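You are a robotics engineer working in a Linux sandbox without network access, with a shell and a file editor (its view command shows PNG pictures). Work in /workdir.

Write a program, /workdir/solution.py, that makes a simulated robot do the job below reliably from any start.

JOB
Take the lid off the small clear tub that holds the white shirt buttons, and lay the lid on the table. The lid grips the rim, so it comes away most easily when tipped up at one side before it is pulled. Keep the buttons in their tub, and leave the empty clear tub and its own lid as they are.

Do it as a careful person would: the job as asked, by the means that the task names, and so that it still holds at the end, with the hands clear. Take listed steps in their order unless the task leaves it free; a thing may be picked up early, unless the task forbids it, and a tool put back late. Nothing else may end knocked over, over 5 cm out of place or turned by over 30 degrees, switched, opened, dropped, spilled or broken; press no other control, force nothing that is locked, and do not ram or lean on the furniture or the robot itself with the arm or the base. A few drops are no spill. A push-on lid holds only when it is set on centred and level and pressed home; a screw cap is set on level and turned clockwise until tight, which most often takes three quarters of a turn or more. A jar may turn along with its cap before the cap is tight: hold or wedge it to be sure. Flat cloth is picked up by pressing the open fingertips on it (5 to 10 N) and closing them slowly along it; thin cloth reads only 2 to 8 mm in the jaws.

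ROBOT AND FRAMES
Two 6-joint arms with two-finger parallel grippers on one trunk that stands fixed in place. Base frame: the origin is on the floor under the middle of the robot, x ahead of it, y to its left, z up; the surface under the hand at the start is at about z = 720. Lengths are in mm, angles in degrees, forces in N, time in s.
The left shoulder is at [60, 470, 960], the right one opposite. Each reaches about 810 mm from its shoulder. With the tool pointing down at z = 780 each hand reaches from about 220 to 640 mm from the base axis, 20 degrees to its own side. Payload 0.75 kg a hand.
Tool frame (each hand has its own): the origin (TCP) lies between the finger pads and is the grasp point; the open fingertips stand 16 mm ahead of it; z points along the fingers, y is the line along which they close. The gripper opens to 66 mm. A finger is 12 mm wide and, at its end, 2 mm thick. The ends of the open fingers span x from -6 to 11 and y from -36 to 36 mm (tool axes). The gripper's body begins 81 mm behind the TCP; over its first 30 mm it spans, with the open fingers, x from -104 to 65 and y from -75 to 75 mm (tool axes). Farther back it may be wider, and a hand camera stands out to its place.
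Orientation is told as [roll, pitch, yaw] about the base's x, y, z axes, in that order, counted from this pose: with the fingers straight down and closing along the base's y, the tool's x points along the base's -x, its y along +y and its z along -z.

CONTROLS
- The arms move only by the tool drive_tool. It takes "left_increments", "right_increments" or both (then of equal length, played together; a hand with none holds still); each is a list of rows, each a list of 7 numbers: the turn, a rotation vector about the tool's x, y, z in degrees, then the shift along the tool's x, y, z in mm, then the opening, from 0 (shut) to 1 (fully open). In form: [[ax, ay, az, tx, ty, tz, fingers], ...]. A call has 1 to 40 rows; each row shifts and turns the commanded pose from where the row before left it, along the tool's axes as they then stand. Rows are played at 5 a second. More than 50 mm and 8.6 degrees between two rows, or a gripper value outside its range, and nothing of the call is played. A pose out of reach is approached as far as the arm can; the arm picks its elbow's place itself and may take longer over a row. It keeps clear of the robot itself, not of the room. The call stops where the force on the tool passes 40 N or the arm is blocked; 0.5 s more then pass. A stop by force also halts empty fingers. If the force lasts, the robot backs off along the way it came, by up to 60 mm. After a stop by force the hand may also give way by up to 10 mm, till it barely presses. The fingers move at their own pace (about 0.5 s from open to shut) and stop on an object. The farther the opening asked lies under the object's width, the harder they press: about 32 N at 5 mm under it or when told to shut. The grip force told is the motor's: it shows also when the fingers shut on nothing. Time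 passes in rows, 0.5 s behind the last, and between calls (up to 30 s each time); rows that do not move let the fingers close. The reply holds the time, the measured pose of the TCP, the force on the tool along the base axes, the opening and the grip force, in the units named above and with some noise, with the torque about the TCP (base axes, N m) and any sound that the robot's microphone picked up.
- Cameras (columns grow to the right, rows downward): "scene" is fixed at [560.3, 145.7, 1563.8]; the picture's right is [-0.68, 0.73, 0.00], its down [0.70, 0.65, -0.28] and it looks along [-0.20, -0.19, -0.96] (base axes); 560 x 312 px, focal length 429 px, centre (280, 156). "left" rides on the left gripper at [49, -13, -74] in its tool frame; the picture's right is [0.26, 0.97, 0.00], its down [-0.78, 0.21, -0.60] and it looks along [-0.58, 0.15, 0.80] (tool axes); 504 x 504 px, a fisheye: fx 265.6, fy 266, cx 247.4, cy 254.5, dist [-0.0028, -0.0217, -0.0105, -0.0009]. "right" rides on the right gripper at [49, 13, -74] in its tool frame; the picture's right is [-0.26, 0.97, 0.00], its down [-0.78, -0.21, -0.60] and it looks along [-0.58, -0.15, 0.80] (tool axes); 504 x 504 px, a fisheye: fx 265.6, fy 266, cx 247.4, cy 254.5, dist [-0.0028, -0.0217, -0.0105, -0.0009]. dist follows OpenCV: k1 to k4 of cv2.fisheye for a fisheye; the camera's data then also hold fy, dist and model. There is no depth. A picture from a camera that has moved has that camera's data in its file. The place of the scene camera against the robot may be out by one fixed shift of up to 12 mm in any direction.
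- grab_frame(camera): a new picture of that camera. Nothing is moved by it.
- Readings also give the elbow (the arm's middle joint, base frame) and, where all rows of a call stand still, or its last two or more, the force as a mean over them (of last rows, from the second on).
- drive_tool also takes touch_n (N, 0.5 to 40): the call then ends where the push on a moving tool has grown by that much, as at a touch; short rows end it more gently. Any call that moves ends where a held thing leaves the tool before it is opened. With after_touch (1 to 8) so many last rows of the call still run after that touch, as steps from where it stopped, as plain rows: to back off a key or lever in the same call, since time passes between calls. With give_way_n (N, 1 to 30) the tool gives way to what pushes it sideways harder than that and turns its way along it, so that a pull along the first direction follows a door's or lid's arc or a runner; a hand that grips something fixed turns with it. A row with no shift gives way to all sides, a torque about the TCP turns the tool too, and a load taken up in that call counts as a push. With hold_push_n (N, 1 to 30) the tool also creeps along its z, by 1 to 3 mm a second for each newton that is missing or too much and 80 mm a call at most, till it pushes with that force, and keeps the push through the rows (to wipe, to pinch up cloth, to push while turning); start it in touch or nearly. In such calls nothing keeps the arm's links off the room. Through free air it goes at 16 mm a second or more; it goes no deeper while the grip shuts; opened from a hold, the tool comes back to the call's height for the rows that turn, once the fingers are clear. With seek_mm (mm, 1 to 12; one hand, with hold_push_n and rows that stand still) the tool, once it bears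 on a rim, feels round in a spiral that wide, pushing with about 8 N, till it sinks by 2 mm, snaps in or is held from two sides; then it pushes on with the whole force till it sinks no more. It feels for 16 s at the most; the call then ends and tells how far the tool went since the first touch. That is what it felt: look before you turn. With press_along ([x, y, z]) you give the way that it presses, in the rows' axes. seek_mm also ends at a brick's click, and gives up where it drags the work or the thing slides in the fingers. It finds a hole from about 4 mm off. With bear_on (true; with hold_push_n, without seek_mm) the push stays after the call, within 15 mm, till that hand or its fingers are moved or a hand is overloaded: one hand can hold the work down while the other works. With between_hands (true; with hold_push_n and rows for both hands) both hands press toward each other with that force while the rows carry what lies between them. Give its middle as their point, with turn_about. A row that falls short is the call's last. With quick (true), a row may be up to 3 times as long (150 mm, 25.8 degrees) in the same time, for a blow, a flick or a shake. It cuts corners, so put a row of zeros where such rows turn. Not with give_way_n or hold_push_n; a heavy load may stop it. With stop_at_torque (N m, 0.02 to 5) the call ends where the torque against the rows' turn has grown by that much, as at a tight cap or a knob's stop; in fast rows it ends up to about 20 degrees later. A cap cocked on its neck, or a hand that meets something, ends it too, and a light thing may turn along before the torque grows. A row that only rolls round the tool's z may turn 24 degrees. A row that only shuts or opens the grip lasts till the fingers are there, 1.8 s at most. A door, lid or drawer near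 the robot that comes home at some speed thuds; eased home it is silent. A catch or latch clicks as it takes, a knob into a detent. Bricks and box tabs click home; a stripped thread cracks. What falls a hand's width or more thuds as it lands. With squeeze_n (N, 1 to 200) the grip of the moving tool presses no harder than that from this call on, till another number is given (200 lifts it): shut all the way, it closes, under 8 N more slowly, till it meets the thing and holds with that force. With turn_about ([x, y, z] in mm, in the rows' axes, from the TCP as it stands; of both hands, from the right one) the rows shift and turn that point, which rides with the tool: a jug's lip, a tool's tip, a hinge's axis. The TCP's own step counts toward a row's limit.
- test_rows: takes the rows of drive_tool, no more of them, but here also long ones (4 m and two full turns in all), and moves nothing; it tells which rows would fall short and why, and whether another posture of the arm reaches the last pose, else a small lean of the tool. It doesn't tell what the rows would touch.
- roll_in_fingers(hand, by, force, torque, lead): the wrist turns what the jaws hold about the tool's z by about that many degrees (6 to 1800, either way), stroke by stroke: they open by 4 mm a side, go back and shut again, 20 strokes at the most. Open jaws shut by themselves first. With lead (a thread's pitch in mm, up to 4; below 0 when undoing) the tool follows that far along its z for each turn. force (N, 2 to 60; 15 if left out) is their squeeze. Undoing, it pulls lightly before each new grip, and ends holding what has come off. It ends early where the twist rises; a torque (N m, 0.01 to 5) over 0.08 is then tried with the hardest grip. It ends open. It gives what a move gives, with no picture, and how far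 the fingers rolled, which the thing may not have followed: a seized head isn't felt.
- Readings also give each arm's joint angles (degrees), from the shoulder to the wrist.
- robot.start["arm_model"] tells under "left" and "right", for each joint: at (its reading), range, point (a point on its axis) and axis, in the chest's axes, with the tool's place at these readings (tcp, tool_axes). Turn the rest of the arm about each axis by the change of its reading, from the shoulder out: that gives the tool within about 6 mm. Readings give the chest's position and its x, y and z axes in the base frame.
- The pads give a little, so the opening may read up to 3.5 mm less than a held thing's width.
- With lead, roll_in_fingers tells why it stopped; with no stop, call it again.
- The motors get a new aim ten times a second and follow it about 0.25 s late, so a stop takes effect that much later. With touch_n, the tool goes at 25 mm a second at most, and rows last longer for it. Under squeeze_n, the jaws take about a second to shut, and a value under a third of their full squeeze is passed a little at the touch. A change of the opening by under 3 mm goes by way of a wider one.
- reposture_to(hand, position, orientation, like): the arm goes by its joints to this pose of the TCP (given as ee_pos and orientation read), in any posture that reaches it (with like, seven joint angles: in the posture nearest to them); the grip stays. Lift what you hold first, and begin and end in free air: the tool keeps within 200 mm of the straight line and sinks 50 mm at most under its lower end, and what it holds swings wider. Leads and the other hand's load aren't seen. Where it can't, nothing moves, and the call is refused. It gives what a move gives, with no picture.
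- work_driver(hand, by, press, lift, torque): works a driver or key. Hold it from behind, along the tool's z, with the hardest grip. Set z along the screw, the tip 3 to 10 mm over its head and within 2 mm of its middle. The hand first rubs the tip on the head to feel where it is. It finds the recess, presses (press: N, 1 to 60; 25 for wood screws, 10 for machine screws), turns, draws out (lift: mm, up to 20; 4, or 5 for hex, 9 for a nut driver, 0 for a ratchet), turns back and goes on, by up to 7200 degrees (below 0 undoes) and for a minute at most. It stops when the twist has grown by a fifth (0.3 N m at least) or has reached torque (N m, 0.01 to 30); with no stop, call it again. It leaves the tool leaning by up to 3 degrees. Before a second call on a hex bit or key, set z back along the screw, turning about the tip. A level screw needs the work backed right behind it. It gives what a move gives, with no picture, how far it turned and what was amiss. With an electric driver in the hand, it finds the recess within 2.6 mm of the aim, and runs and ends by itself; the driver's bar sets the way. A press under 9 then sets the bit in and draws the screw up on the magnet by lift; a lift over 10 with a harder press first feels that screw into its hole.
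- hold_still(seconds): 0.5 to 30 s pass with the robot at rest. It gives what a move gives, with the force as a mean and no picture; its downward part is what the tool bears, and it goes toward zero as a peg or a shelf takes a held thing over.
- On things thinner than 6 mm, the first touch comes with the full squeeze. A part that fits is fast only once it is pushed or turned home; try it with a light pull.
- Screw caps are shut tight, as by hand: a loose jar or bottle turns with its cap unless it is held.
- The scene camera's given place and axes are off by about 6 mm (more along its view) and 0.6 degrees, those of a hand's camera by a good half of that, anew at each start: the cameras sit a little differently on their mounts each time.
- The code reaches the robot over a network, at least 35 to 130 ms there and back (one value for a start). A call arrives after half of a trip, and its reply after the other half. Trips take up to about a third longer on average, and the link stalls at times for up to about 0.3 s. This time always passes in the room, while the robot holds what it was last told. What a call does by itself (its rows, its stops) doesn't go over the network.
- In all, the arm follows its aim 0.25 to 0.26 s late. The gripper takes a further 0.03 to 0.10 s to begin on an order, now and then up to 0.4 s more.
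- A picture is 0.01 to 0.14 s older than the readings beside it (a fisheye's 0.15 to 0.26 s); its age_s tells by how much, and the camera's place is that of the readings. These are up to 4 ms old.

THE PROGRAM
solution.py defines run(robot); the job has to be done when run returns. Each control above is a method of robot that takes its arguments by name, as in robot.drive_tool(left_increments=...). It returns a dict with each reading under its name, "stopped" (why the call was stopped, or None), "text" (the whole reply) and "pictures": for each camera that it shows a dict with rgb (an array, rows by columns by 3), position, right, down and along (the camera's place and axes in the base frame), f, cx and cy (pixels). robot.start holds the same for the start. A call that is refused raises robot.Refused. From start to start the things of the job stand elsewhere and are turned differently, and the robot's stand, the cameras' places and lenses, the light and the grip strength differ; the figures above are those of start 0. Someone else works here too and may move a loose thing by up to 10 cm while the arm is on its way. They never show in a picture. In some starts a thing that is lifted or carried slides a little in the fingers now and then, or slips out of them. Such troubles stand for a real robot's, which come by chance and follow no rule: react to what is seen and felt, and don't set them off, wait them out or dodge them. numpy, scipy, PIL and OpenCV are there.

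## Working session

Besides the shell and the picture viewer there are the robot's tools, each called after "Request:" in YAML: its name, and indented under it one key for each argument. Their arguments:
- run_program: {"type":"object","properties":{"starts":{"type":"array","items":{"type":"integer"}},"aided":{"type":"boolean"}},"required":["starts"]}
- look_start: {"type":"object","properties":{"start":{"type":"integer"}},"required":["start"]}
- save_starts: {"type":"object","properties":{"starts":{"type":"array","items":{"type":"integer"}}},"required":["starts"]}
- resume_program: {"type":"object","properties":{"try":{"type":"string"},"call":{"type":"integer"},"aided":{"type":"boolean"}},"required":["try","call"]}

Start 0 reads:
time: 0.0
left_ee_pos: [433.6, 245.9, 932.1]
left_orientation: [0.4, 0.6, -0.1]
left_force: [-0.3, -0.3, 0.2]
left_moment: [0.04, 0.09, 0.0]
left_opening: 66.1
left_grip_force: 0.1
left_joint angles: [30.9, 18.7, 0.0, 89.3, 0.0, 72.7, 30.8]
left_elbow: [191.0, 390.9, 1225.1]
right_ee_pos: [281.8, -65.8, 948.3]
right_orientation: [-0.6, 0.5, 0.1]
right_force: [0.3, 1.0, 1.1]
right_moment: [0.0, 0.03, -0.01]
right_opening: 66.1
right_grip_force: 0.0
right_joint angles: [61.2, 22.8, 0.0, 79.8, 0.2, 78.2, 61.0]
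right_elbow: [142.0, -320.1, 1212.9]
chest position: [0.0, -0.0, 960.1]
chest axes: [[1.0, -0.0002, 0.0], [0.0002, 1.0, 0.0], [0.0, 0.0, 1.0]]
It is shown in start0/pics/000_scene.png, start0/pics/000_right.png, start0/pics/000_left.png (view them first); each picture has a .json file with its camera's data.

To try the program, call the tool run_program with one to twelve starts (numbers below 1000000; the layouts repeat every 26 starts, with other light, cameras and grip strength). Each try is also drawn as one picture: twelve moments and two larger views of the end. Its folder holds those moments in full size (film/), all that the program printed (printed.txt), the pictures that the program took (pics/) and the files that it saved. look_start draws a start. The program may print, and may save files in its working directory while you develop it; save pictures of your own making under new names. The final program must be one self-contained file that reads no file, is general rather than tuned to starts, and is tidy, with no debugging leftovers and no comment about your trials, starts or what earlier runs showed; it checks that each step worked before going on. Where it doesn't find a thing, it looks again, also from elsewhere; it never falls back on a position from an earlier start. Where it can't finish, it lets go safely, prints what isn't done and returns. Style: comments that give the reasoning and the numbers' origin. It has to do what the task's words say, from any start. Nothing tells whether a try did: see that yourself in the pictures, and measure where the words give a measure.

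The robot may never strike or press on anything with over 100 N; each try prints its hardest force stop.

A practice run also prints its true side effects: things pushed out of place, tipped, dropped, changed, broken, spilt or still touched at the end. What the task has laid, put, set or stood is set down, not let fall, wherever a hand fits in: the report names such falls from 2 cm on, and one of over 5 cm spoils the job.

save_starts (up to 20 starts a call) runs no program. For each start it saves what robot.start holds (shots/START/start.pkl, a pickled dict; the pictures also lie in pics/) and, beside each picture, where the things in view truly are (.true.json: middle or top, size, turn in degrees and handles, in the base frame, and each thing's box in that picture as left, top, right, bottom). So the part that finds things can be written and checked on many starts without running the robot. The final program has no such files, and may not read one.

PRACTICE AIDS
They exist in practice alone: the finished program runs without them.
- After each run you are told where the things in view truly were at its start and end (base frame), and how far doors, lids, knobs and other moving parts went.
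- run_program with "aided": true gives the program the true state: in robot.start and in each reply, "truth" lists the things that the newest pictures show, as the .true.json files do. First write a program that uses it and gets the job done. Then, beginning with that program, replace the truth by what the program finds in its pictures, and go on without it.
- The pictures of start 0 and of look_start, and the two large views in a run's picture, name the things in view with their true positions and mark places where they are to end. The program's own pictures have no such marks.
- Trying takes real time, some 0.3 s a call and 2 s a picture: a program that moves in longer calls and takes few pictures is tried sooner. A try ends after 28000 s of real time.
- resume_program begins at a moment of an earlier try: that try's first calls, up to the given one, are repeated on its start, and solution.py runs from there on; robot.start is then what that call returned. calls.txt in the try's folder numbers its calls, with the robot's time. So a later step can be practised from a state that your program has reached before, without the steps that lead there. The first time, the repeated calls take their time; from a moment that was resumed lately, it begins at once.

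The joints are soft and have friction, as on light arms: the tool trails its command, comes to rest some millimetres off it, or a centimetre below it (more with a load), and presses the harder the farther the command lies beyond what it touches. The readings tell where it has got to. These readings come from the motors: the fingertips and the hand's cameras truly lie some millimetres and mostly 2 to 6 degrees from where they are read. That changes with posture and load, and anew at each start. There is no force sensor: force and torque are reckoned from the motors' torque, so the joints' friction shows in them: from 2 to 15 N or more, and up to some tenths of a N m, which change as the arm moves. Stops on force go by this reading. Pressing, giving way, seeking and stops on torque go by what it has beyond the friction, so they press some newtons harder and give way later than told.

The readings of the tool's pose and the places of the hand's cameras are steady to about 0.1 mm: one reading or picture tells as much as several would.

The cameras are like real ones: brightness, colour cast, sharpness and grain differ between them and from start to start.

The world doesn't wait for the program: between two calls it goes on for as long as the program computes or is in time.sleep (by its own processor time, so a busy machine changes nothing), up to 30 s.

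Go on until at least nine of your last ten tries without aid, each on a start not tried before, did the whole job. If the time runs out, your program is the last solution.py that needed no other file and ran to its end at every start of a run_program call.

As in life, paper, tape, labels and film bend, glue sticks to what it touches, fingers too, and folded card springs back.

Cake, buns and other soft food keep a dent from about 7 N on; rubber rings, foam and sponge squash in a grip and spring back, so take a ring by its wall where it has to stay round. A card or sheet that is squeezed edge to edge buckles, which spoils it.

```bash
cd /workdir; ls -laR . | head -50; cat start0/pics/*.json; nproc; python3 -c "import cv2, scipy, numpy; print(cv2.__version__, scipy.__version__, numpy.__version__)"
```

```text
.:
total 16
drwxr-xr-x  4 agent agent 4096 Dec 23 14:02 .
drwxr-xr-x 22 root  root  4096 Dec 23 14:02 ..
drwxr-xr-x  2 agent agent 4096 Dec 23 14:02 pics
drwxr-xr-x  3 agent agent 4096 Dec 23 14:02 start0

./pics:
total 8
drwxr-xr-x 2 agent agent 4096 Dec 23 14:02 .
drwxr-xr-x 4 agent agent 4096 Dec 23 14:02 ..

./start0:
total 12
drwxr-xr-x 3 agent agent 4096 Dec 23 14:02 .
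drwxr-xr-x 4 agent agent 4096 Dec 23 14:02 ..
drwxr-xr-x 2 agent agent 4096 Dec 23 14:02 pics

./start0/pics:
total 964
drwxr-xr-x 2 agent agent   4096 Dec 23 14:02 .
drwxr-xr-x 3 agent agent   4096 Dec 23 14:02 ..
-rw-r--r-- 1 agent agent    274 Jan  1  1970 000_left.json
-rw-r--r-- 1 agent agent 395950 Jan  1  1970 000_left.png
-rw-r--r-- 1 agent agent    277 Jan  1  1970 000_right.json
-rw-r--r-- 1 agent agent 358981 Jan  1  1970 000_right.png
-rw-r--r-- 1 agent agent    196 Jan  1  1970 000_scene.json
-rw-r--r-- 1 agent agent 206427 Jan  1  1970 000_scene.png
{"position": [385.3, 233.4, 1006.4], "right": [-0.2526, 0.9675, 0.0102], "down": [0.783, 0.1983, 0.5896], "along": [0.5684, 0.1568, -0.8077], "f": 265.6, "cx": 247.4, "cy": 254.5, "fy": 266.0, "dist": [-0.0028, -0.0217, -0.0105, -0.0009], "model": "fisheye", "age_s": 0.186}{"position": [233.8, -51.8, 1021.9], "right": [0.2563, 0.9665, -0.0116], "down": [0.7809, -0.1999, 0.5917], "along": [0.5696, -0.1608, -0.8061], "f": 265.6, "cx": 247.4, "cy": 254.5, "fy": 266.0, "dist": [-0.0028, -0.0217, -0.0105, -0.0009], "model": "fisheye", "age_s": 0.159}{"position": [560.3, 145.7, 1563.8], "right": [-0.6807, 0.7326, 0.0], "down": [0.7036, 0.6537, -0.2786], "along": [-0.2041, -0.1897, -0.9604], "f": 428.6, "cx": 280.0, "cy": 156.0, "age_s": 0.097}2
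4.12.0 1.16.1 2.3.5
```

View /workdir/start0/pics/000_scene.png

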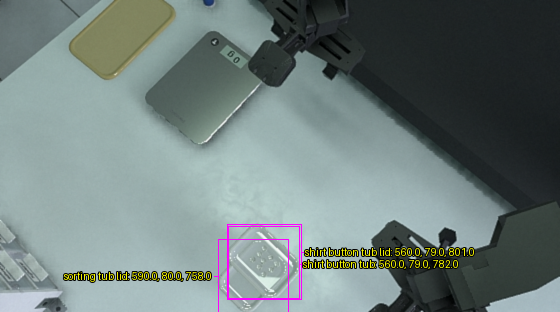

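View /workdir/start0/pics/000_right.png

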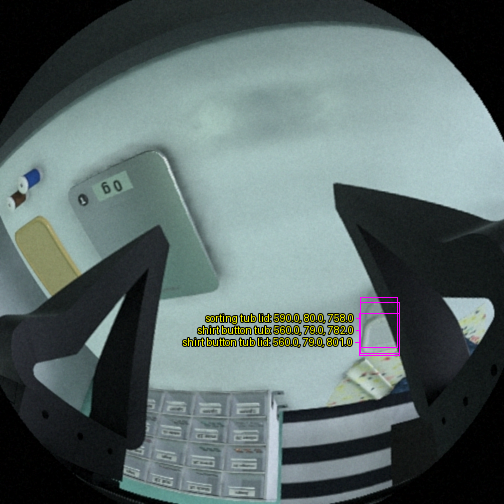

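View /workdir/start0/pics/000_left.png

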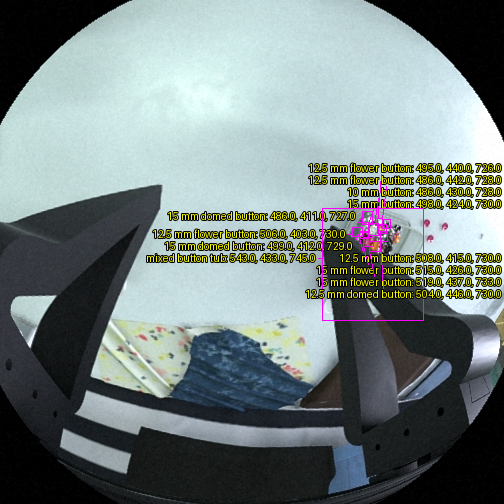

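Request:
save_starts:
  starts: [0,1,2,3,4,5,6,7,8,9,10,11,12,13,14,15,16,17,18,19]

```text
shots/0: start.pkl, pics/000_scene.true.json, pics/000_right.true.json, pics/000_left.true.json
shots/1: start.pkl, pics/000_scene.true.json, pics/000_right.true.json, pics/000_left.true.json
shots/2: start.pkl, pics/000_scene.true.json, pics/000_right.true.json, pics/000_left.true.json
shots/3: start.pkl, pics/000_scene.true.json, pics/000_right.true.json, pics/000_left.true.json
shots/4: start.pkl, pics/000_scene.true.json, pics/000_right.true.json, pics/000_left.true.json
shots/5: start.pkl, pics/000_scene.true.json, pics/000_right.true.json, pics/000_left.true.json
shots/6: start.pkl, pics/000_scene.true.json, pics/000_right.true.json, pics/000_left.true.json
shots/7: start.pkl, pics/000_scene.true.json, pics/000_right.true.json, pics/000_left.true.json
shots/8: start.pkl, pics/000_scene.true.json, pics/000_right.true.json, pics/000_left.true.json
shots/9: start.pkl, pics/000_scene.true.json, pics/000_right.true.json, pics/000_left.true.json
shots/10: start.pkl, pics/000_scene.true.json, pics/000_right.true.json, pics/000_left.true.json
shots/11: start.pkl, pics/000_scene.true.json, pics/000_right.true.json, pics/000_left.true.json
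shots/12: start.pkl, pics/000_scene.true.json, pics/000_right.true.json, pics/000_left.true.json
shots/13: start.pkl, pics/000_scene.true.json, pics/000_right.true.json, pics/000_left.true.json
shots/14: start.pkl, pics/000_scene.true.json, pics/000_right.true.json, pics/000_left.true.json
shots/15: start.pkl, pics/000_scene.true.json, pics/000_right.true.json, pics/000_left.true.json
shots/16: start.pkl, pics/000_scene.true.json, pics/000_right.true.json, pics/000_left.true.json
shots/17: start.pkl, pics/000_scene.true.json, pics/000_right.true.json, pics/000_left.true.json
shots/18: start.pkl, pics/000_scene.true.json, pics/000_right.true.json, pics/000_left.true.json
shots/19: start.pkl, pics/000_scene.true.json, pics/000_right.true.json, pics/000_left.true.json
```

Request:
look_start:
  start: 1

```text
time: 0.0
left_ee_pos: [389.0, 227.8, 967.1]
left_orientation: [0.3, 0.7, -0.1]
left_force: [0.8, -0.6, 0.9]
left_moment: [0.0, -0.01, 0.0]
left_opening: 66.0
left_grip_force: 0.2
left_joint angles: [36.3, 12.0, 0.0, 92.4, 0.2, 76.4, 36.1]
left_elbow: [156.8, 399.0, 1240.7]
right_ee_pos: [339.8, -97.1, 973.3]
right_orientation: [-0.6, 0.4, 0.1]
right_force: [-0.8, -0.3, 0.0]
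right_moment: [-0.02, 0.01, 0.02]
right_opening: 66.0
right_grip_force: 0.0
right_joint angles: [53.1, 22.9, 0.0, 74.8, 0.0, 83.1, 52.9]
right_elbow: [163.0, -333.0, 1213.1]
chest position: [0.1, -0.1, 960.0]
chest axes: [[1.0, 0.0, 0.0], [0.0, 1.0, 0.0], [0.0, 0.0, 1.0]]
pictures: runs/002_start1/pics/000_scene.png, runs/002_start1/pics/000_right.png, runs/002_start1/pics/000_left.png
```

```bash
cd /workdir; ls shots/0 shots/0/pics; cat shots/0/pics/000_scene.true.json; echo; cat shots/0/pics/000_right.true.json; echo; cat shots/0/pics/000_left.true.json | head -c 1500; python3 -c "
import pickle
s=pickle.load(open('shots/0/start.pkl','rb'))
for k,v in s.items():
    if k!='pictures': print(k, v)
for k,v in s['pictures'].items(): print(k, {a:(b if a!='rgb' else b.shape) for a,b in v.items()})
"
```

```text
shots/0:
pics
start.pkl

shots/0/pics:
000_left.json
000_left.png
000_left.true.json
000_right.json
000_right.png
000_right.true.json
000_scene.json
000_scene.png
000_scene.true.json
{"time_s": 0.0, "things": [{"name": "shirt button tub", "centre": [560.0, 79.0, 782.0], "size": [80.0, 110.0, 40.0], "yaw": 0.0, "tilt": 0, "foot_top_z": [762.0, 802.0], "box": [228, 226, 299, 298]}, {"name": "white table", "top": [570.0, 165.0, 720.0], "size": [1480.0, 840.0], "yaw": -90.0}, {"name": "shirt button tub lid", "centre": [560.0, 79.0, 801.0], "size": [86.0, 116.0, 7.0], "yaw": 0.0, "tilt": 0, "foot_top_z": [797.0, 804.0], "box": [227, 224, 301, 299]}, {"name": "12.5 mm flower button", "centre": [506.0, 403.0, 730.0], "size": [11.0, 12.0, 3.0], "yaw": 52.0, "tilt": 168, "foot_top_z": [727.0, 733.0]}, {"name": "15 mm domed button", "centre": [486.0, 411.0, 727.0], "size": [15.0, 14.0, 3.0], "yaw": -26.0, "tilt": 147, "foot_top_z": [721.0, 734.0]}, {"name": "15 mm domed button",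 "centre": [499.0, 412.0, 729.0], "size": [15.0, 14.0, 3.0], "yaw": 84.0, "tilt": 0, "foot_top_z": [727.0, 731.0]}, {"name": "12.5 mm button", "centre": [508.0, 415.0, 730.0], "size": [12.0, 12.0, 3.0], "yaw": -54.0, "tilt": 22, "foot_top_z": [725.0, 735.0]}, {"name": "15 mm button", "centre": [498.0, 424.0, 730.0], "size": [15.0, 14.0, 3.0], "yaw": 48.0, "tilt": 168, "foot_top_z": [727.0, 734.0]}, {"name": "10 mm button", "centre": [486.0, 430.0, 728.0], "size": [10.0, 10.0, 3.0], "yaw": -159.0, "tilt": 146, "foot_top_z": [723.0, 733.0]}, {"name": "15 mm flower button", "centre": [515.0, 426.0, 730.0], "size": [14.0, 14.0, 3.0], "yaw": 102.0, "tilt": 162, "foot_top_z": [726.0, 735.0]}, {"name": "12.5 mm flower button", "centre": [486.0, 442.0, 728.0], "size": [11.0, 12.0, 3.0], "yaw": -63.0, "tilt": 24, "foot_top_z": [723.0, 733.0]}, {"name": "sorting tub lid", "centre": [590.0, 80.0, 758.0], "size": [86.0, 116.0, 7.0], "yaw": -90.0, "tilt": 0, "foot_top_z": [755.0, 762.0], "box": [218, 239, 288, 312]}, {"name": "15 mm flower button", "centre": [519.0, 437.0, 733.0], "size": [14.0, 14.0, 3.0], "yaw": -81.0, "tilt": 1, "foot_top_z": [731.0, 735.0]}, {"name": "12.5 mm flower button", "centre": [495.0, 440.0, 726.0], "size": [11.0, 12.0, 3.0], "yaw": 36.0, "tilt": 0, "foot_top_z": [724.0, 727.0]}, {"name": "mixed button tub", "centre": [543.0, 433.0, 745.0], "size": [94.0, 146.0, 46.0], "yaw": -93.0, "tilt": 0, "foot_top_z": [722.0, 768.0]}, {"name": "12.5 mm domed button", "centre": [504.0, 446.0, 730.0], "size": [12.0, 12.0, 3.0], "yaw": 135.0, "tilt": 22, "foot_top_z": [726.0, 735.0]}]}
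{"time_s": 0.0, "things": [{"name": "shirt button tub", "centre": [560.0, 79.0, 782.0], "size": [80.0, 110.0, 40.0], "yaw": 0.0, "tilt": 0, "foot_top_z": [762.0, 802.0], "box": [360, 302, 399, 353]}, {"name": "white table", "top": [570.0, 165.0, 720.0], "size": [1480.0, 840.0], "yaw": -90.0}, {"name": "shirt button tub lid", "centre": [560.0, 79.0, 801.0], "size": [86.0, 116.0, 7.0], "yaw": 0.0, "tilt": 0, "foot_top_z": [797.0, 804.0], "box": [359, 313, 399, 355]}, {"name": "12.5 mm flower button", "centre": [506.0, 403.0, 730.0], "size": [11.0, 12.0, 3.0], "yaw": 52.0, "tilt": 168, "foot_top_z": [727.0, 733.0]}, {"name": "15 mm domed button", "centre": [486.0, 411.0, 727.0], "size": [15.0, 14.0, 3.0], "yaw": -26.0, "tilt": 147, "foot_top_z": [721.0, 734.0]}, {"name": "15 mm domed button", "centre": [499.0, 412.0, 729.0], "size": [15.0, 14.0, 3.0], "yaw": 84.0, "tilt": 0, "foot_top_z": [727.0, 731.0]}, {"name": "12.5 mm button", "centre": [508.0, 415.0, 730.0], "size": [12.0, 12.0, 3.0], "yaw": -54.0, "tilt": 22, "foot_top_z": [725.0, 735.0]}, {"name": "15 mm button", "centre": [498.0, 424.0, 730.0], "size": [15.0, 14.0, 3.0], "yaw": 48.0, "tilt": 168, "foot_top_z": [727.0, 734.0]}, {"name": "10 mm button", "centre": [486.0, 430.0, 728.0], "size": [10.0, 10.0, 3.0], "yaw": -159.0, "tilt": 146, "foot_top_z": [723.0, 733.0]}, {"name": "15 mm flower button", "centre": [515.0, 426.0, 730.0], "size": [14.0, 14.0, 3.0], "yaw": 102.0, "tilt": 162, "foot_top_z": [726.0, 735.0]}, {"name": "12.5 mm flower button", "centre": [486.0, 442.0, 728.0], "size": [11.0, 12.0, 3.0], "yaw": -63.0, "tilt": 24, "foot_top_z": [723.0, 733.0]}, {"name": "sorting tub lid", "centre": [590.0, 80.0, 758.0], "size": [86.0, 116.0, 7.0], "yaw": -90.0, "tilt": 0, "foot_top_z": [755.0, 762.0], "box": [360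, 297, 397, 347]}, {"name": "15 mm flower button", "centre": [519.0, 437.0, 733.0], "size": [14.0, 14.0, 3.0], "yaw": -81.0, "tilt": 1, "foot_top_z": [731.0, 735.0]}, {"name": "12.5 mm flower button", "centre": [495.0, 440.0, 726.0], "size": [11.0, 12.0, 3.0], "yaw": 36.0, "tilt": 0, "foot_top_z": [724.0, 727.0]}, {"name": "mixed button tub", "centre": [543.0, 433.0, 745.0], "size": [94.0, 146.0, 46.0], "yaw": -93.0, "tilt": 0, "foot_top_z": [722.0, 768.0]}, {"name": "12.5 mm domed button", "centre": [504.0, 446.0, 730.0], "size": [12.0, 12.0, 3.0], "yaw": 135.0, "tilt": 22, "foot_top_z": [726.0, 735.0]}]}
{"time_s": 0.0, "things": [{"name": "shirt button tub", "centre": [560.0, 79.0, 782.0], "size": [80.0, 110.0, 40.0], "yaw": 0.0, "tilt": 0, "foot_top_z": [762.0, 802.0]}, {"name": "white table", "top": [570.0, 165.0, 720.0], "size": [1480.0, 840.0], "yaw": -90.0}, {"name": "shirt button tub lid", "centre": [560.0, 79.0, 801.0], "size": [86.0, 116.0, 7.0], "yaw": 0.0, "tilt": 0, "foot_top_z": [797.0, 804.0]}, {"name": "12.5 mm flower button", "centre": [506.0, 403.0, 730.0], "size": [11.0, 12.0, 3.0], "yaw": 52.0, "tilt": 168, "foot_top_z": [727.0, 733.0], "box": [352, 227, 362, 236]}, {"name": "15 mm domed button", "centre": [486.0, 411.0, 727.0], "size": [15.0, 14.0, 3.0], "yaw": -26.0, "tilt": 147, "foot_top_z": [721.0, 734.0], "box": [362, 211, 372, 224]}, {"name": "15 mm domed button", "centre": [499.0, 412.0, 729.0], "size": [15.0, 14.0, 3.0], "yaw": 84.0, "tilt": 0, "foot_top_z": [727.0, 731.0], "box": [359, 222, 369, 232]}, {"name": "12.5 mm button", "centre": [508.0, 415.0, 730.0], "size": [12.0, 12.0, 3.0], "yaw": -54.0, "tilt": 22, "foot_top_z": [725.0, 735.0], "box": [359, 231, 368, 238]}, {"name": "15 mm button", "centre": [498.0, 424.0, 730.0], "size": [15.0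, 14.0, 3.0], "yaw": 48.0, "tilt": 168, "foot_top_z": [727.0, 734.0], "box": [368, 223, 378, 235]}, {"name": "10 mm button", "centre": [486.0, 430.0, 728.0], "size": [10.0, 10.0, 3.0], "yaw": -159.0, "tilt": 146, "foot_top_z": [723.0, 733.0], "box": [375, 218, 382, 225]}, {"name": "15 mm flower button", "centrstopped None
text time: 0.0
left_ee_pos: [433.6, 245.9, 932.1]
left_orientation: [0.4, 0.6, -0.1]
left_force: [-0.3, -0.3, 0.2]
left_moment: [0.04, 0.09, 0.0]
left_opening: 66.1
left_grip_force: 0.1
left_joint angles: [30.9, 18.7, 0.0, 89.3, 0.0, 72.7, 30.8]
left_elbow: [191.0, 390.9, 1225.1]
right_ee_pos: [281.8, -65.8, 948.3]
right_orientation: [-0.6, 0.5, 0.1]
right_force: [0.3, 1.0, 1.1]
right_moment: [0.0, 0.03, -0.01]
right_opening: 66.1
right_grip_force: 0.0
right_joint angles: [61.2, 22.8, 0.0, 79.8, 0.2, 78.2, 61.0]
right_elbow: [142.0, -320.1, 1212.9]
chest position: [0.0, -0.0, 960.1]
chest axes: [[1.0, -0.0002, 0.0], [0.0002, 1.0, 0.0], [0.0, 0.0, 1.0]]
time 0.0
left_ee_pos [433.6, 245.9, 932.1]
left_orientation [0.4, 0.6, -0.1]
left_force [-0.3, -0.3, 0.2]
left_moment [0.04, 0.09, 0.0]
left_opening 66.1
left_grip_force 0.1
left_joint angles [30.9, 18.7, 0.0, 89.3, 0.0, 72.7, 30.8]
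left_elbow [191.0, 390.9, 1225.1]
right_ee_pos [281.8, -65.8, 948.3]
right_orientation [-0.6, 0.5, 0.1]
right_force [0.3, 1.0, 1.1]
right_moment [0.0, 0.03, -0.01]
right_opening 66.1
right_grip_force 0.0
right_joint angles [61.2, 22.8, 0.0, 79.8, 0.2, 78.2, 61.0]
right_elbow [142.0, -320.1, 1212.9]
chest position [0.0, -0.0, 960.1]
chest axes [[1.0, -0.0002, 0.0], [0.0002, 1.0, 0.0], [0.0, 0.0, 1.0]]
arm_model {'left': {'at': [30.93, 18.74, 0.0, 89.32, 0.03, 72.69, 30.79], 'range': [[-175.0, 175.0], [-104.0, 70.0], [0.0, 0.0], [2.0, 178.0], [-175.0, 175.0], [-105.0, 126.0], [-175.0, 175.0]], 'point': [[60.0, 470.0, -48.0], [60.0, 470.0, 0.0], [60.0, 470.0, 0.0], [191.1, 391.5, 265.0], [354.1, 293.7, 202.9], [435.7, 244.8, 171.9], [434.5, 245.5, 67.2]], 'axis': [[0.0, 0.0, -1.0], [0.5141, 0.8578, 0.0], [0.0, 0.0, 0.0], [0.5141, 0.8578, 0.0], [-0.8155, 0.4887, 0.3101], [0.5139, 0.8578, -0.0004], [0.0114, -0.0064, 0.9999]], 'slides': [False, False, False, False, False, False, False], 'tcp': [433.5, 246.1, -27.8], 'tool_axes': [[-0.9999, 0.0015, 0.0106], [0.0016, 1.0, 0.0063], [-0.0106, 0.0064, -0.9999]]}, 'right': {'at': [61.18, 22.82, 0.0, 79.81, 0.16, 78.18, 61.01], 'range': [[-175.0, 175.0], [-104.0, 70.0], [0.0, 0.0], [2.0, 178.0], [-175.0, 175.0], [-105.0, 126.0], [-175.0, 175.0]], 'point': [[60.0, -470.0, -48.1], [60.0, -470.0, 0.0], [60.0, -470.0, 0.0], [142.6, -320.0, 253.4], [236.6, -149.0, 209.7], [283.7, -63.5, 187.8], [282.7, -64.7, 83.1]], 'axis': [[0.0, 0.0, 1.0], [-0.8761, 0.4821, 0.0], [0.0, 0.0, 0.0], [-0.8761, 0.4821, 0.0], [0.4704, 0.8549, -0.2187], [-0.8758, 0.4826, 0.0028], [-0.0093, -0.0112, -0.9999]], 'slides': [False, False, False, False, False, False, False], 'tcp': [281.9, -65.7, -11.9], 'tool_axes': [[-1.0, -0.0015, 0.0085], [-0.0016, 0.9999, -0.0111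], [-0.0085, -0.0111, -0.9999]]}}
scene {'position': array([ 560.3,  145.7, 1563.8]), 'right': array([-0.6807,  0.7326,  0.    ]), 'down': array([ 0.7036,  0.6537, -0.2786]), 'along': array([-0.2041, -0.1897, -0.9604]), 'f': 428.6, 'cx': 280.0, 'cy': 156.0, 'age_s': 0.097, 'rgb': (312, 560, 3)}
right {'position': array([ 233.8,  -51.8, 1021.9]), 'right': array([ 0.2563,  0.9665, -0.0116]), 'down': array([ 0.7809, -0.1999,  0.5917]), 'along': array([ 0.5696, -0.1608, -0.8061]), 'f': 265.6, 'cx': 247.4, 'cy': 254.5, 'fy': 266.0, 'dist': array([-0.0028, -0.0217, -0.0105, -0.0009]), 'model': 'fisheye', 'age_s': 0.159, 'rgb': (504, 504, 3)}
left {'position': array([ 385.3,  233.4, 1006.4]), 'right': array([-0.2526,  0.9675,  0.0102]), 'down': array([0.783 , 0.1983, 0.5896]), 'along': array([ 0.5684,  0.1568, -0.8077]), 'f': 265.6, 'cx': 247.4, 'cy': 254.5, 'fy': 266.0, 'dist': array([-0.0028, -0.0217, -0.0105, -0.0009]), 'model': 'fisheye', 'age_s': 0.186, 'rgb': (504, 504, 3)}
```

Request:
save_starts:
  starts: [20,21,22,23,24,25,26,27,28,29,30,31,32,33,34,35,36,37,38,39]

```text
shots/20: start.pkl, pics/000_scene.true.json, pics/000_right.true.json, pics/000_left.true.json
shots/21: start.pkl, pics/000_scene.true.json, pics/000_right.true.json, pics/000_left.true.json
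shots/22: start.pkl, pics/000_scene.true.json, pics/000_right.true.json, pics/000_left.true.json
shots/23: start.pkl, pics/000_scene.true.json, pics/000_right.true.json, pics/000_left.true.json
shots/24: start.pkl, pics/000_scene.true.json, pics/000_right.true.json, pics/000_left.true.json
shots/25: start.pkl, pics/000_scene.true.json, pics/000_right.true.json, pics/000_left.true.json
shots/26: start.pkl, pics/000_scene.true.json, pics/000_right.true.json, pics/000_left.true.json
shots/27: start.pkl, pics/000_scene.true.json, pics/000_right.true.json, pics/000_left.true.json
shots/28: start.pkl, pics/000_scene.true.json, pics/000_right.true.json, pics/000_left.true.json
shots/29: start.pkl, pics/000_scene.true.json, pics/000_right.true.json, pics/000_left.true.json
shots/30: start.pkl, pics/000_scene.true.json, pics/000_right.true.json, pics/000_left.true.json
shots/31: start.pkl, pics/000_scene.true.json, pics/000_right.true.json, pics/000_left.true.json
shots/32: start.pkl, pics/000_scene.true.json, pics/000_right.true.json, pics/000_left.true.json
shots/33: start.pkl, pics/000_scene.true.json, pics/000_right.true.json, pics/000_left.true.json
shots/34: start.pkl, pics/000_scene.true.json, pics/000_right.true.json, pics/000_left.true.json
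shots/35: start.pkl, pics/000_scene.true.json, pics/000_right.true.json, pics/000_left.true.json
shots/36: start.pkl, pics/000_scene.true.json, pics/000_right.true.json, pics/000_left.true.json
shots/37: start.pkl, pics/000_scene.true.json, pics/000_right.true.json, pics/000_left.true.json
shots/38: start.pkl, pics/000_scene.true.json, pics/000_right.true.json, pics/000_left.true.json
shots/39: start.pkl, pics/000_scene.true.json, pics/000_right.true.json, pics/000_left.true.json
```

```bash
cd /workdir; cat > /tmp/a.py <<'E'
import json,pickle,numpy as np
from PIL import Image, ImageDraw
for s in range(40):
    t=json.load(open(f'shots/{s}/pics/000_scene.true.json'))['things']
    st=pickle.load(open(f'shots/{s}/start.pkl','rb'))
    o=[]
    for x in t:
        if 'tub' in x['name'] : o.append(f"{x['name'].replace('button ','')}:{[int(v) for v in x['centre']]} {x['yaw']:.0f}")
        elif 'table' in x['name']: o.append(f"T{x['top']}{x['yaw']}")
        elif 'button' not in x['name']: o.append(x['name'])
    print(s,*o); print('      ',st['left_ee_pos'],st['right_ee_pos'],st['pictures']['scene']['position'],st['pictures']['scene']['along'],st['pictures']['scene']['f'])
for k in range(3):
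    W=Image.new('RGB',(560*3,312*4))
    for i in range(12):
        s=k*12+i
        st=pickle.load(open(f'shots/{s}/start.pkl','rb'))
        im=Image.fromarray(st['pictures']['scene']['rgb']); ImageDraw.Draw(im).text((3,3),str(s),fill=(255,0,0))
        W.paste(im,(i%3*560,i//3*312))
    W.save(f'pics/sheet{k}.png')
E
python3 /tmp/a.py
```

```text
0 shirt tub:[560, 79, 782] 0 T[570.0, 165.0, 720.0]-90.0 shirt tub lid:[560, 79, 801] 0 sorting tub lid:[590, 80, 758] -90 mixed tub:[543, 433, 745] -93
       [433.6, 245.9, 932.1] [281.8, -65.8, 948.3] [ 560.3  145.7 1563.8] [-0.2041 -0.1897 -0.9604] 428.6
1 shirt tub:[560, 79, 782] 0 T[570.0, 165.0, 720.0]-90.0 shirt tub lid:[560, 79, 801] 0
       [389.0, 227.8, 967.1] [339.8, -97.1, 973.3] [ 584.6  149.  1542.2] [-0.2413 -0.193  -0.9511] 428.6
2 shirt tub:[560, 29, 782] 0 T[570.0, 115.0, 720.0]-90.0 shirt tub lid:[560, 29, 801] 0
       [365.6, 203.4, 1018.1] [322.1, -146.6, 1038.1] [ 544.8  -26.5 1590.3] [-0.2017  0.0067 -0.9794] 428.6
3 shirt tub:[560, 79, 782] 0 T[570.0, 165.0, 720.0]-90.0 shirt tub lid:[560, 79, 801] 0 sorting tub lid:[590, 80, 758] -90 sorting tub:[590, 80, 740] -90
       [418.3, 219.9, 966.7] [284.4, -52.7, 907.8] [ 647.3  112.  1525.1] [-0.3201 -0.022  -0.9471] 428.6
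4 shirt tub:[560, 79, 782] 0 T[570.0, 165.0, 720.0]-90.0 scale mixed tub:[543, 433, 745] -93
       [459.0, 307.2, 960.2] [393.4, -139.1, 937.7] [ 193.2   71.7 1527.2] [ 0.4222  0.0165 -0.9064] 428.6
5 shirt tub:[560, 29, 782] 0 T[570.0, 115.0, 720.0]-90.0 shirt tub lid:[560, 29, 801] 0 scale sorting tub lid:[590, 30, 758] -90 sorting tub:[590, 30, 740] -90
       [327.8, 133.7, 1019.6] [331.5, -123.2, 1026.7] [ 524.6  187.7 1526.4] [-0.2011 -0.3071 -0.9302] 428.6
6 shirt tub:[560, 79, 782] 0 T[570.0, 165.0, 720.0]-90.0
       [467.2, 326.8, 980.8] [344.3, -81.5, 972.0] [ 523.7   64.5 1581.8] [-0.1305 -0.0116 -0.9914] 428.6
7 shirt tub:[560, 29, 782] 0 T[570.0, 115.0, 720.0]-90.0 shirt tub lid:[560, 29, 801] 0 scale sorting tub lid:[590, 30, 758] -90 sorting tub:[590, 30, 740] -90
       [373.3, 189.0, 1023.1] [339.3, -97.7, 981.6] [ 390.9   59.6 1545.4] [ 0.0912 -0.0695 -0.9934] 428.6
8 shirt tub:[560, 79, 782] 0 T[570.0, 165.0, 720.0]-90.0 shirt tub lid:[560, 79, 801] 0 sorting tub lid:[590, 80, 758] -90 scale sorting tub:[590, 80, 740] -90
       [369.2, 196.1, 968.6] [348.9, -57.6, 988.6] [ 550.9  -56.2 1520.1] [-0.1791  0.205  -0.9622] 428.6
9 shirt tub:[560, 79, 782] 0 T[570.0, 165.0, 720.0]-90.0 shirt tub lid:[560, 79, 801] 0 sorting tub lid:[590, 80, 758] -90
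       [389.3, 237.0, 975.9] [342.2, -90.7, 1024.3] [ 477.4   32.3 1574.1] [-0.0375  0.027  -0.9989] 428.6
10 shirt tub:[560, 79, 782] 0 T[570.0, 165.0, 720.0]-90.0 shirt tub lid:[560, 79, 801] 0
       [405.0, 254.5, 959.3] [335.6, -112.1, 985.0] [ 501.4  208.4 1561.6] [-0.1061 -0.2937 -0.95  ] 428.6
11 shirt tub:[560, 79, 782] 0 T[570.0, 165.0, 720.0]-90.0 scale shirt tub lid:[560, 79, 801] 0 sorting tub lid:[590, 80, 758] -90 sorting tub:[590, 80, 740] -90
       [373.6, 187.4, 982.8] [393.8, -140.5, 940.4] [ 616.8   18.3 1522. ] [-0.2737  0.0148 -0.9617] 428.6
12 shirt tub:[560, 29, 782] 0 T[570.0, 115.0, 720.0]-90.0 shirt tub lid:[560, 29, 801] 0 scale sorting tub lid:[590, 30, 758] -90 sorting tub:[590, 30, 740] -90
       [379.5, 175.2, 999.8] [399.8, -120.5, 931.6] [ 600.5  -74.7 1517. ] [-0.2461  0.1587 -0.9562] 428.6
13 shirt tub:[560, 79, 782] 0 T[570.0, 165.0, 720.0]-90.0 shirt tub lid:[560, 79, 801] 0 sorting tub lid:[590, 80, 758] -90 sorting tub:[590, 80, 740] -90
       [351.7, 226.1, 1002.7] [346.8, -69.9, 973.0] [ 571.1  113.  1538.8] [-0.2259 -0.0147 -0.9741] 428.6
14 shirt tub:[560, 79, 782] 0 T[570.0, 165.0, 720.0]-90.0 mixed tub:[543, 433, 745] -93
       [445.8, 307.4, 958.2] [345.7, -75.0, 1003.0] [ 204.6   89.6 1536. ] [ 0.3629  0.1079 -0.9256] 428.6
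15 shirt tub:[560, 79, 782] 0 T[570.0, 165.0, 720.0]-90.0 shirt tub lid:[560, 79, 801] 0 sorting tub lid:[590, 80, 758] -90 scale sorting tub:[590, 80, 740] -90 mixed tub:[543, 433, 745] -93 mixed tub lid:[547, 437, 723] -93
       [369.6, 195.2, 951.0] [283.7, -57.6, 943.0] [ 571.6   96.1 1540.9] [-0.2267 -0.1056 -0.9682] 428.6
16 shirt tub:[560, 79, 782] 0 T[570.0, 165.0, 720.0]-90.0 shirt tub lid:[560, 79, 801] 0 sorting tub lid:[590, 80, 758] -90 sorting tub:[590, 80, 740] -90
       [390.2, 223.2, 941.3] [334.3, -116.5, 1014.4] [ 620.    46.5 1558.7] [-0.2626 -0.0045 -0.9649] 428.6
17 shirt tub:[560, 79, 782] 0 T[570.0, 165.0, 720.0]-90.0
       [441.7, 313.8, 941.2] [349.0, -59.0, 968.6] [ 240.1  113.9 1537.4] [ 0.3105  0.0825 -0.947 ] 428.6
18 shirt tub:[560, 29, 782] 0 T[570.0, 115.0, 720.0]-90.0 shirt tub lid:[560, 29, 801] 0 sorting tub lid:[590, 30, 758] -90 sorting tub:[590, 30, 740] -90 scale
       [314.5, 162.1, 1039.4] [338.8, -102.2, 977.5] [ 641.    57.3 1552. ] [-0.3065 -0.0129 -0.9518] 428.6
19 shirt tub:[560, 29, 782] 0 T[570.0, 115.0, 720.0]-90.0 shirt tub lid:[560, 29, 801] 0
       [365.1, 203.4, 968.8] [337.6, -106.2, 1011.7] [ 581.7 -151.9 1522.1] [-0.261   0.2395 -0.9352] 428.6
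20 shirt tub:[560, 29, 782] 0 T[570.0, 115.0, 720.0]-90.0
       [416.5, 242.5, 934.9] [337.2, -106.6, 1016.2] [ 650.6  129.6 1548.1] [-0.3381 -0.0798 -0.9377] 428.6
21 shirt tub:[560, 79, 782] 0 T[570.0, 165.0, 720.0]-90.0 shirt tub lid:[560, 79, 801] 0 thread spool sorting tub lid:[590, 80, 758] -90 sorting tub:[590, 80, 740] -90 scale
       [405.1, 211.4, 1002.5] [283.9, -54.3, 949.5] [ 600.8  107.4 1540.5] [-0.2646 -0.1208 -0.9567] 428.6
22 shirt tub:[560, 29, 782] 0 T[570.0, 115.0, 720.0]-90.0 scale shirt tub lid:[560, 29, 801] 0 sorting tub lid:[590, 30, 758] -90 sorting tub:[590, 30, 740] -90 thread spool
       [330.1, 128.7, 1036.1] [378.2, -178.1, 982.0] [ 572.8 -204.3 1540.6] [-0.2066  0.3681 -0.9065] 428.6
23 shirt tub:[560, 79, 782] 0 T[570.0, 165.0, 720.0]-90.0 shirt tub lid:[560, 79, 801] 0 sorting tub lid:[590, 80, 758] -90 sorting tub:[590, 80, 740] -90 scale
       [367.8, 199.9, 986.9] [283.1, -61.5, 1021.9] [ 556.8   54.5 1571.5] [-0.212  -0.0412 -0.9764] 428.6
24 shirt tub:[560, 79, 782] 0 T[570.0, 165.0, 720.0]-90.0 shirt tub lid:[560, 79, 801] 0 scale sorting tub lid:[590, 80, 758] -90 sorting tub:[590, 80, 740] -90
       [372.8, 188.5, 946.3] [343.1, -86.6, 976.2] [ 600.    34.  1525.6] [-0.2481  0.0099 -0.9687] 428.6
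25 shirt tub:[560, 79, 782] 0 T[570.0, 165.0, 720.0]-90.0 shirt tub lid:[560, 79, 801] 0 sorting tub lid:[590, 80, 758] -90 sorting tub:[590, 80, 740] -90 mixed tub:[543, 433, 745] -93 mixed tub lid:[547, 437, 723] -93
       [372.3, 191.0, 1025.3] [284.7, -54.9, 1005.4] [ 466.8  177.1 1560.2] [-0.0533 -0.2332 -0.971 ] 428.6
26 shirt tub:[560, 79, 782] 0 T[570.0, 165.0, 720.0]-90.0 shirt tub lid:[560, 79, 801] 0 sorting tub lid:[590, 80, 758] -90 mixed tub:[543, 433, 745] -93 sorting tub:[590, 80, 740] -90 scale mixed tub lid:[547, 437, 723] -93
       [419.2, 237.1, 936.4] [283.7, -54.8, 953.2] [ 633.6  245.6 1521.9] [-0.2891 -0.3227 -0.9013] 428.6
27 shirt tub:[560, 79, 782] 0 T[570.0, 165.0, 720.0]-90.0 mixed tub:[543, 433, 745] -93 shirt tub lid:[560, 79, 801] 0 mixed tub lid:[547, 437, 723] -93
       [421.7, 290.8, 941.8] [283.8, -57.0, 947.1] [ 558.9  145.5 1578. ] [-0.196  -0.1834 -0.9633] 428.6
28 shirt tub:[560, 29, 782] 0 T[570.0, 115.0, 720.0]-90.0 shirt tub lid:[560, 29, 801] 0
       [360.8, 212.2, 1018.2] [329.6, -129.3, 988.0] [ 576.9   94.6 1557. ] [-0.247  -0.0403 -0.9682] 428.6
29 shirt tub:[560, 79, 782] 0 T[570.0, 165.0, 720.0]-90.0
       [448.5, 337.3, 950.2] [331.6, -123.8, 1019.0] [ 617.9   44.6 1613.6] [-0.2508 -0.0689 -0.9656] 428.6
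30 shirt tub:[560, 79, 782] 0 T[570.0, 165.0, 720.0]-90.0 mixed tub:[543, 433, 745] -93 scale
       [444.9, 310.5, 1015.5] [333.0, -119.1, 1001.8] [ 558.1  277.  1577.7] [-0.178  -0.3724 -0.9108] 428.6
31 shirt tub:[560, 29, 782] 0 T[570.0, 115.0, 720.0]-90.0 shirt tub lid:[560, 29, 801] 0
       [414.6, 197.7, 928.4] [325.6, -137.5, 999.2] [ 212.1  -12.2 1525.4] [ 0.3691  0.1393 -0.9189] 428.6
32 shirt tub:[560, 79, 782] 0 T[570.0, 165.0, 720.0]-90.0 shirt tub lid:[560, 79, 801] 0
       [445.7, 240.7, 943.7] [336.7, -110.5, 995.9] [ 574.9   39.4 1563.8] [-0.1968 -0.0485 -0.9792] 428.6
33 shirt tub:[560, 29, 782] 0 T[570.0, 115.0, 720.0]-90.0 shirt tub lid:[560, 29, 801] 0 scale sorting tub lid:[590, 30, 758] -90 sorting tub:[590, 30, 740] -90
       [359.0, 214.9, 1013.2] [396.9, -127.9, 938.3] [ 635.    82.5 1543.2] [-0.3016 -0.0317 -0.9529] 428.6
34 shirt tub:[560, 79, 782] 0 T[570.0, 165.0, 720.0]-90.0
       [441.7, 324.2, 944.0] [347.6, -66.6, 983.6] [ 684.   150.8 1541.6] [-0.3596 -0.0253 -0.9328] 428.6
35 shirt tub:[560, 79, 782] 0 T[570.0, 165.0, 720.0]-90.0 shirt tub lid:[560, 79, 801] 0 sorting tub lid:[590, 80, 758] -90 sorting tub:[590, 80, 740] -90 mixed tub:[543, 433, 745] -93 mixed tub lid:[547, 437, 723] -93
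       [371.1, 191.7, 984.0] [283.5, -59.2, 1009.3] [ 535.2  120.9 1562.5] [-0.1865 -0.1682 -0.968 ] 428.6
36 shirt tub:[560, 79, 782] 0 T[570.0, 165.0, 720.0]-90.0 thread spool shirt tub lid:[560, 79, 801] 0
       [382.5, 280.4, 1013.2] [336.2, -111.0, 995.3] [ 612.   142.7 1569.9] [-0.2768 -0.0492 -0.9597] 428.6
37 shirt tub:[560, 79, 782] 0 T[570.0, 165.0, 720.0]-90.0 scale shirt tub lid:[560, 79, 801] 0
       [360.8, 268.4, 944.9] [395.4, -135.4, 953.8] [ 643.9  161.  1539.1] [-0.3247 -0.1056 -0.9399] 428.6
38 shirt tub:[560, 29, 782] 0 T[570.0, 115.0, 720.0]-90.0 shirt tub lid:[560, 29, 801] 0
       [433.1, 210.2, 960.3] [382.3, -169.8, 994.3] [ 401.4   15.9 1565.3] [ 0.07    0.0227 -0.9973] 428.6
39 shirt tub:[560, 79, 782] 0 T[570.0, 165.0, 720.0]-90.0 shirt tub lid:[560, 79, 801] 0 sorting tub lid:[590, 80, 758] -90 sorting tub:[590, 80, 740] -90
       [368.3, 197.5, 970.7] [334.9, -114.5, 1014.9] [ 633.6  110.8 1541.5] [-0.3155 -0.0728 -0.9461] 428.6
```

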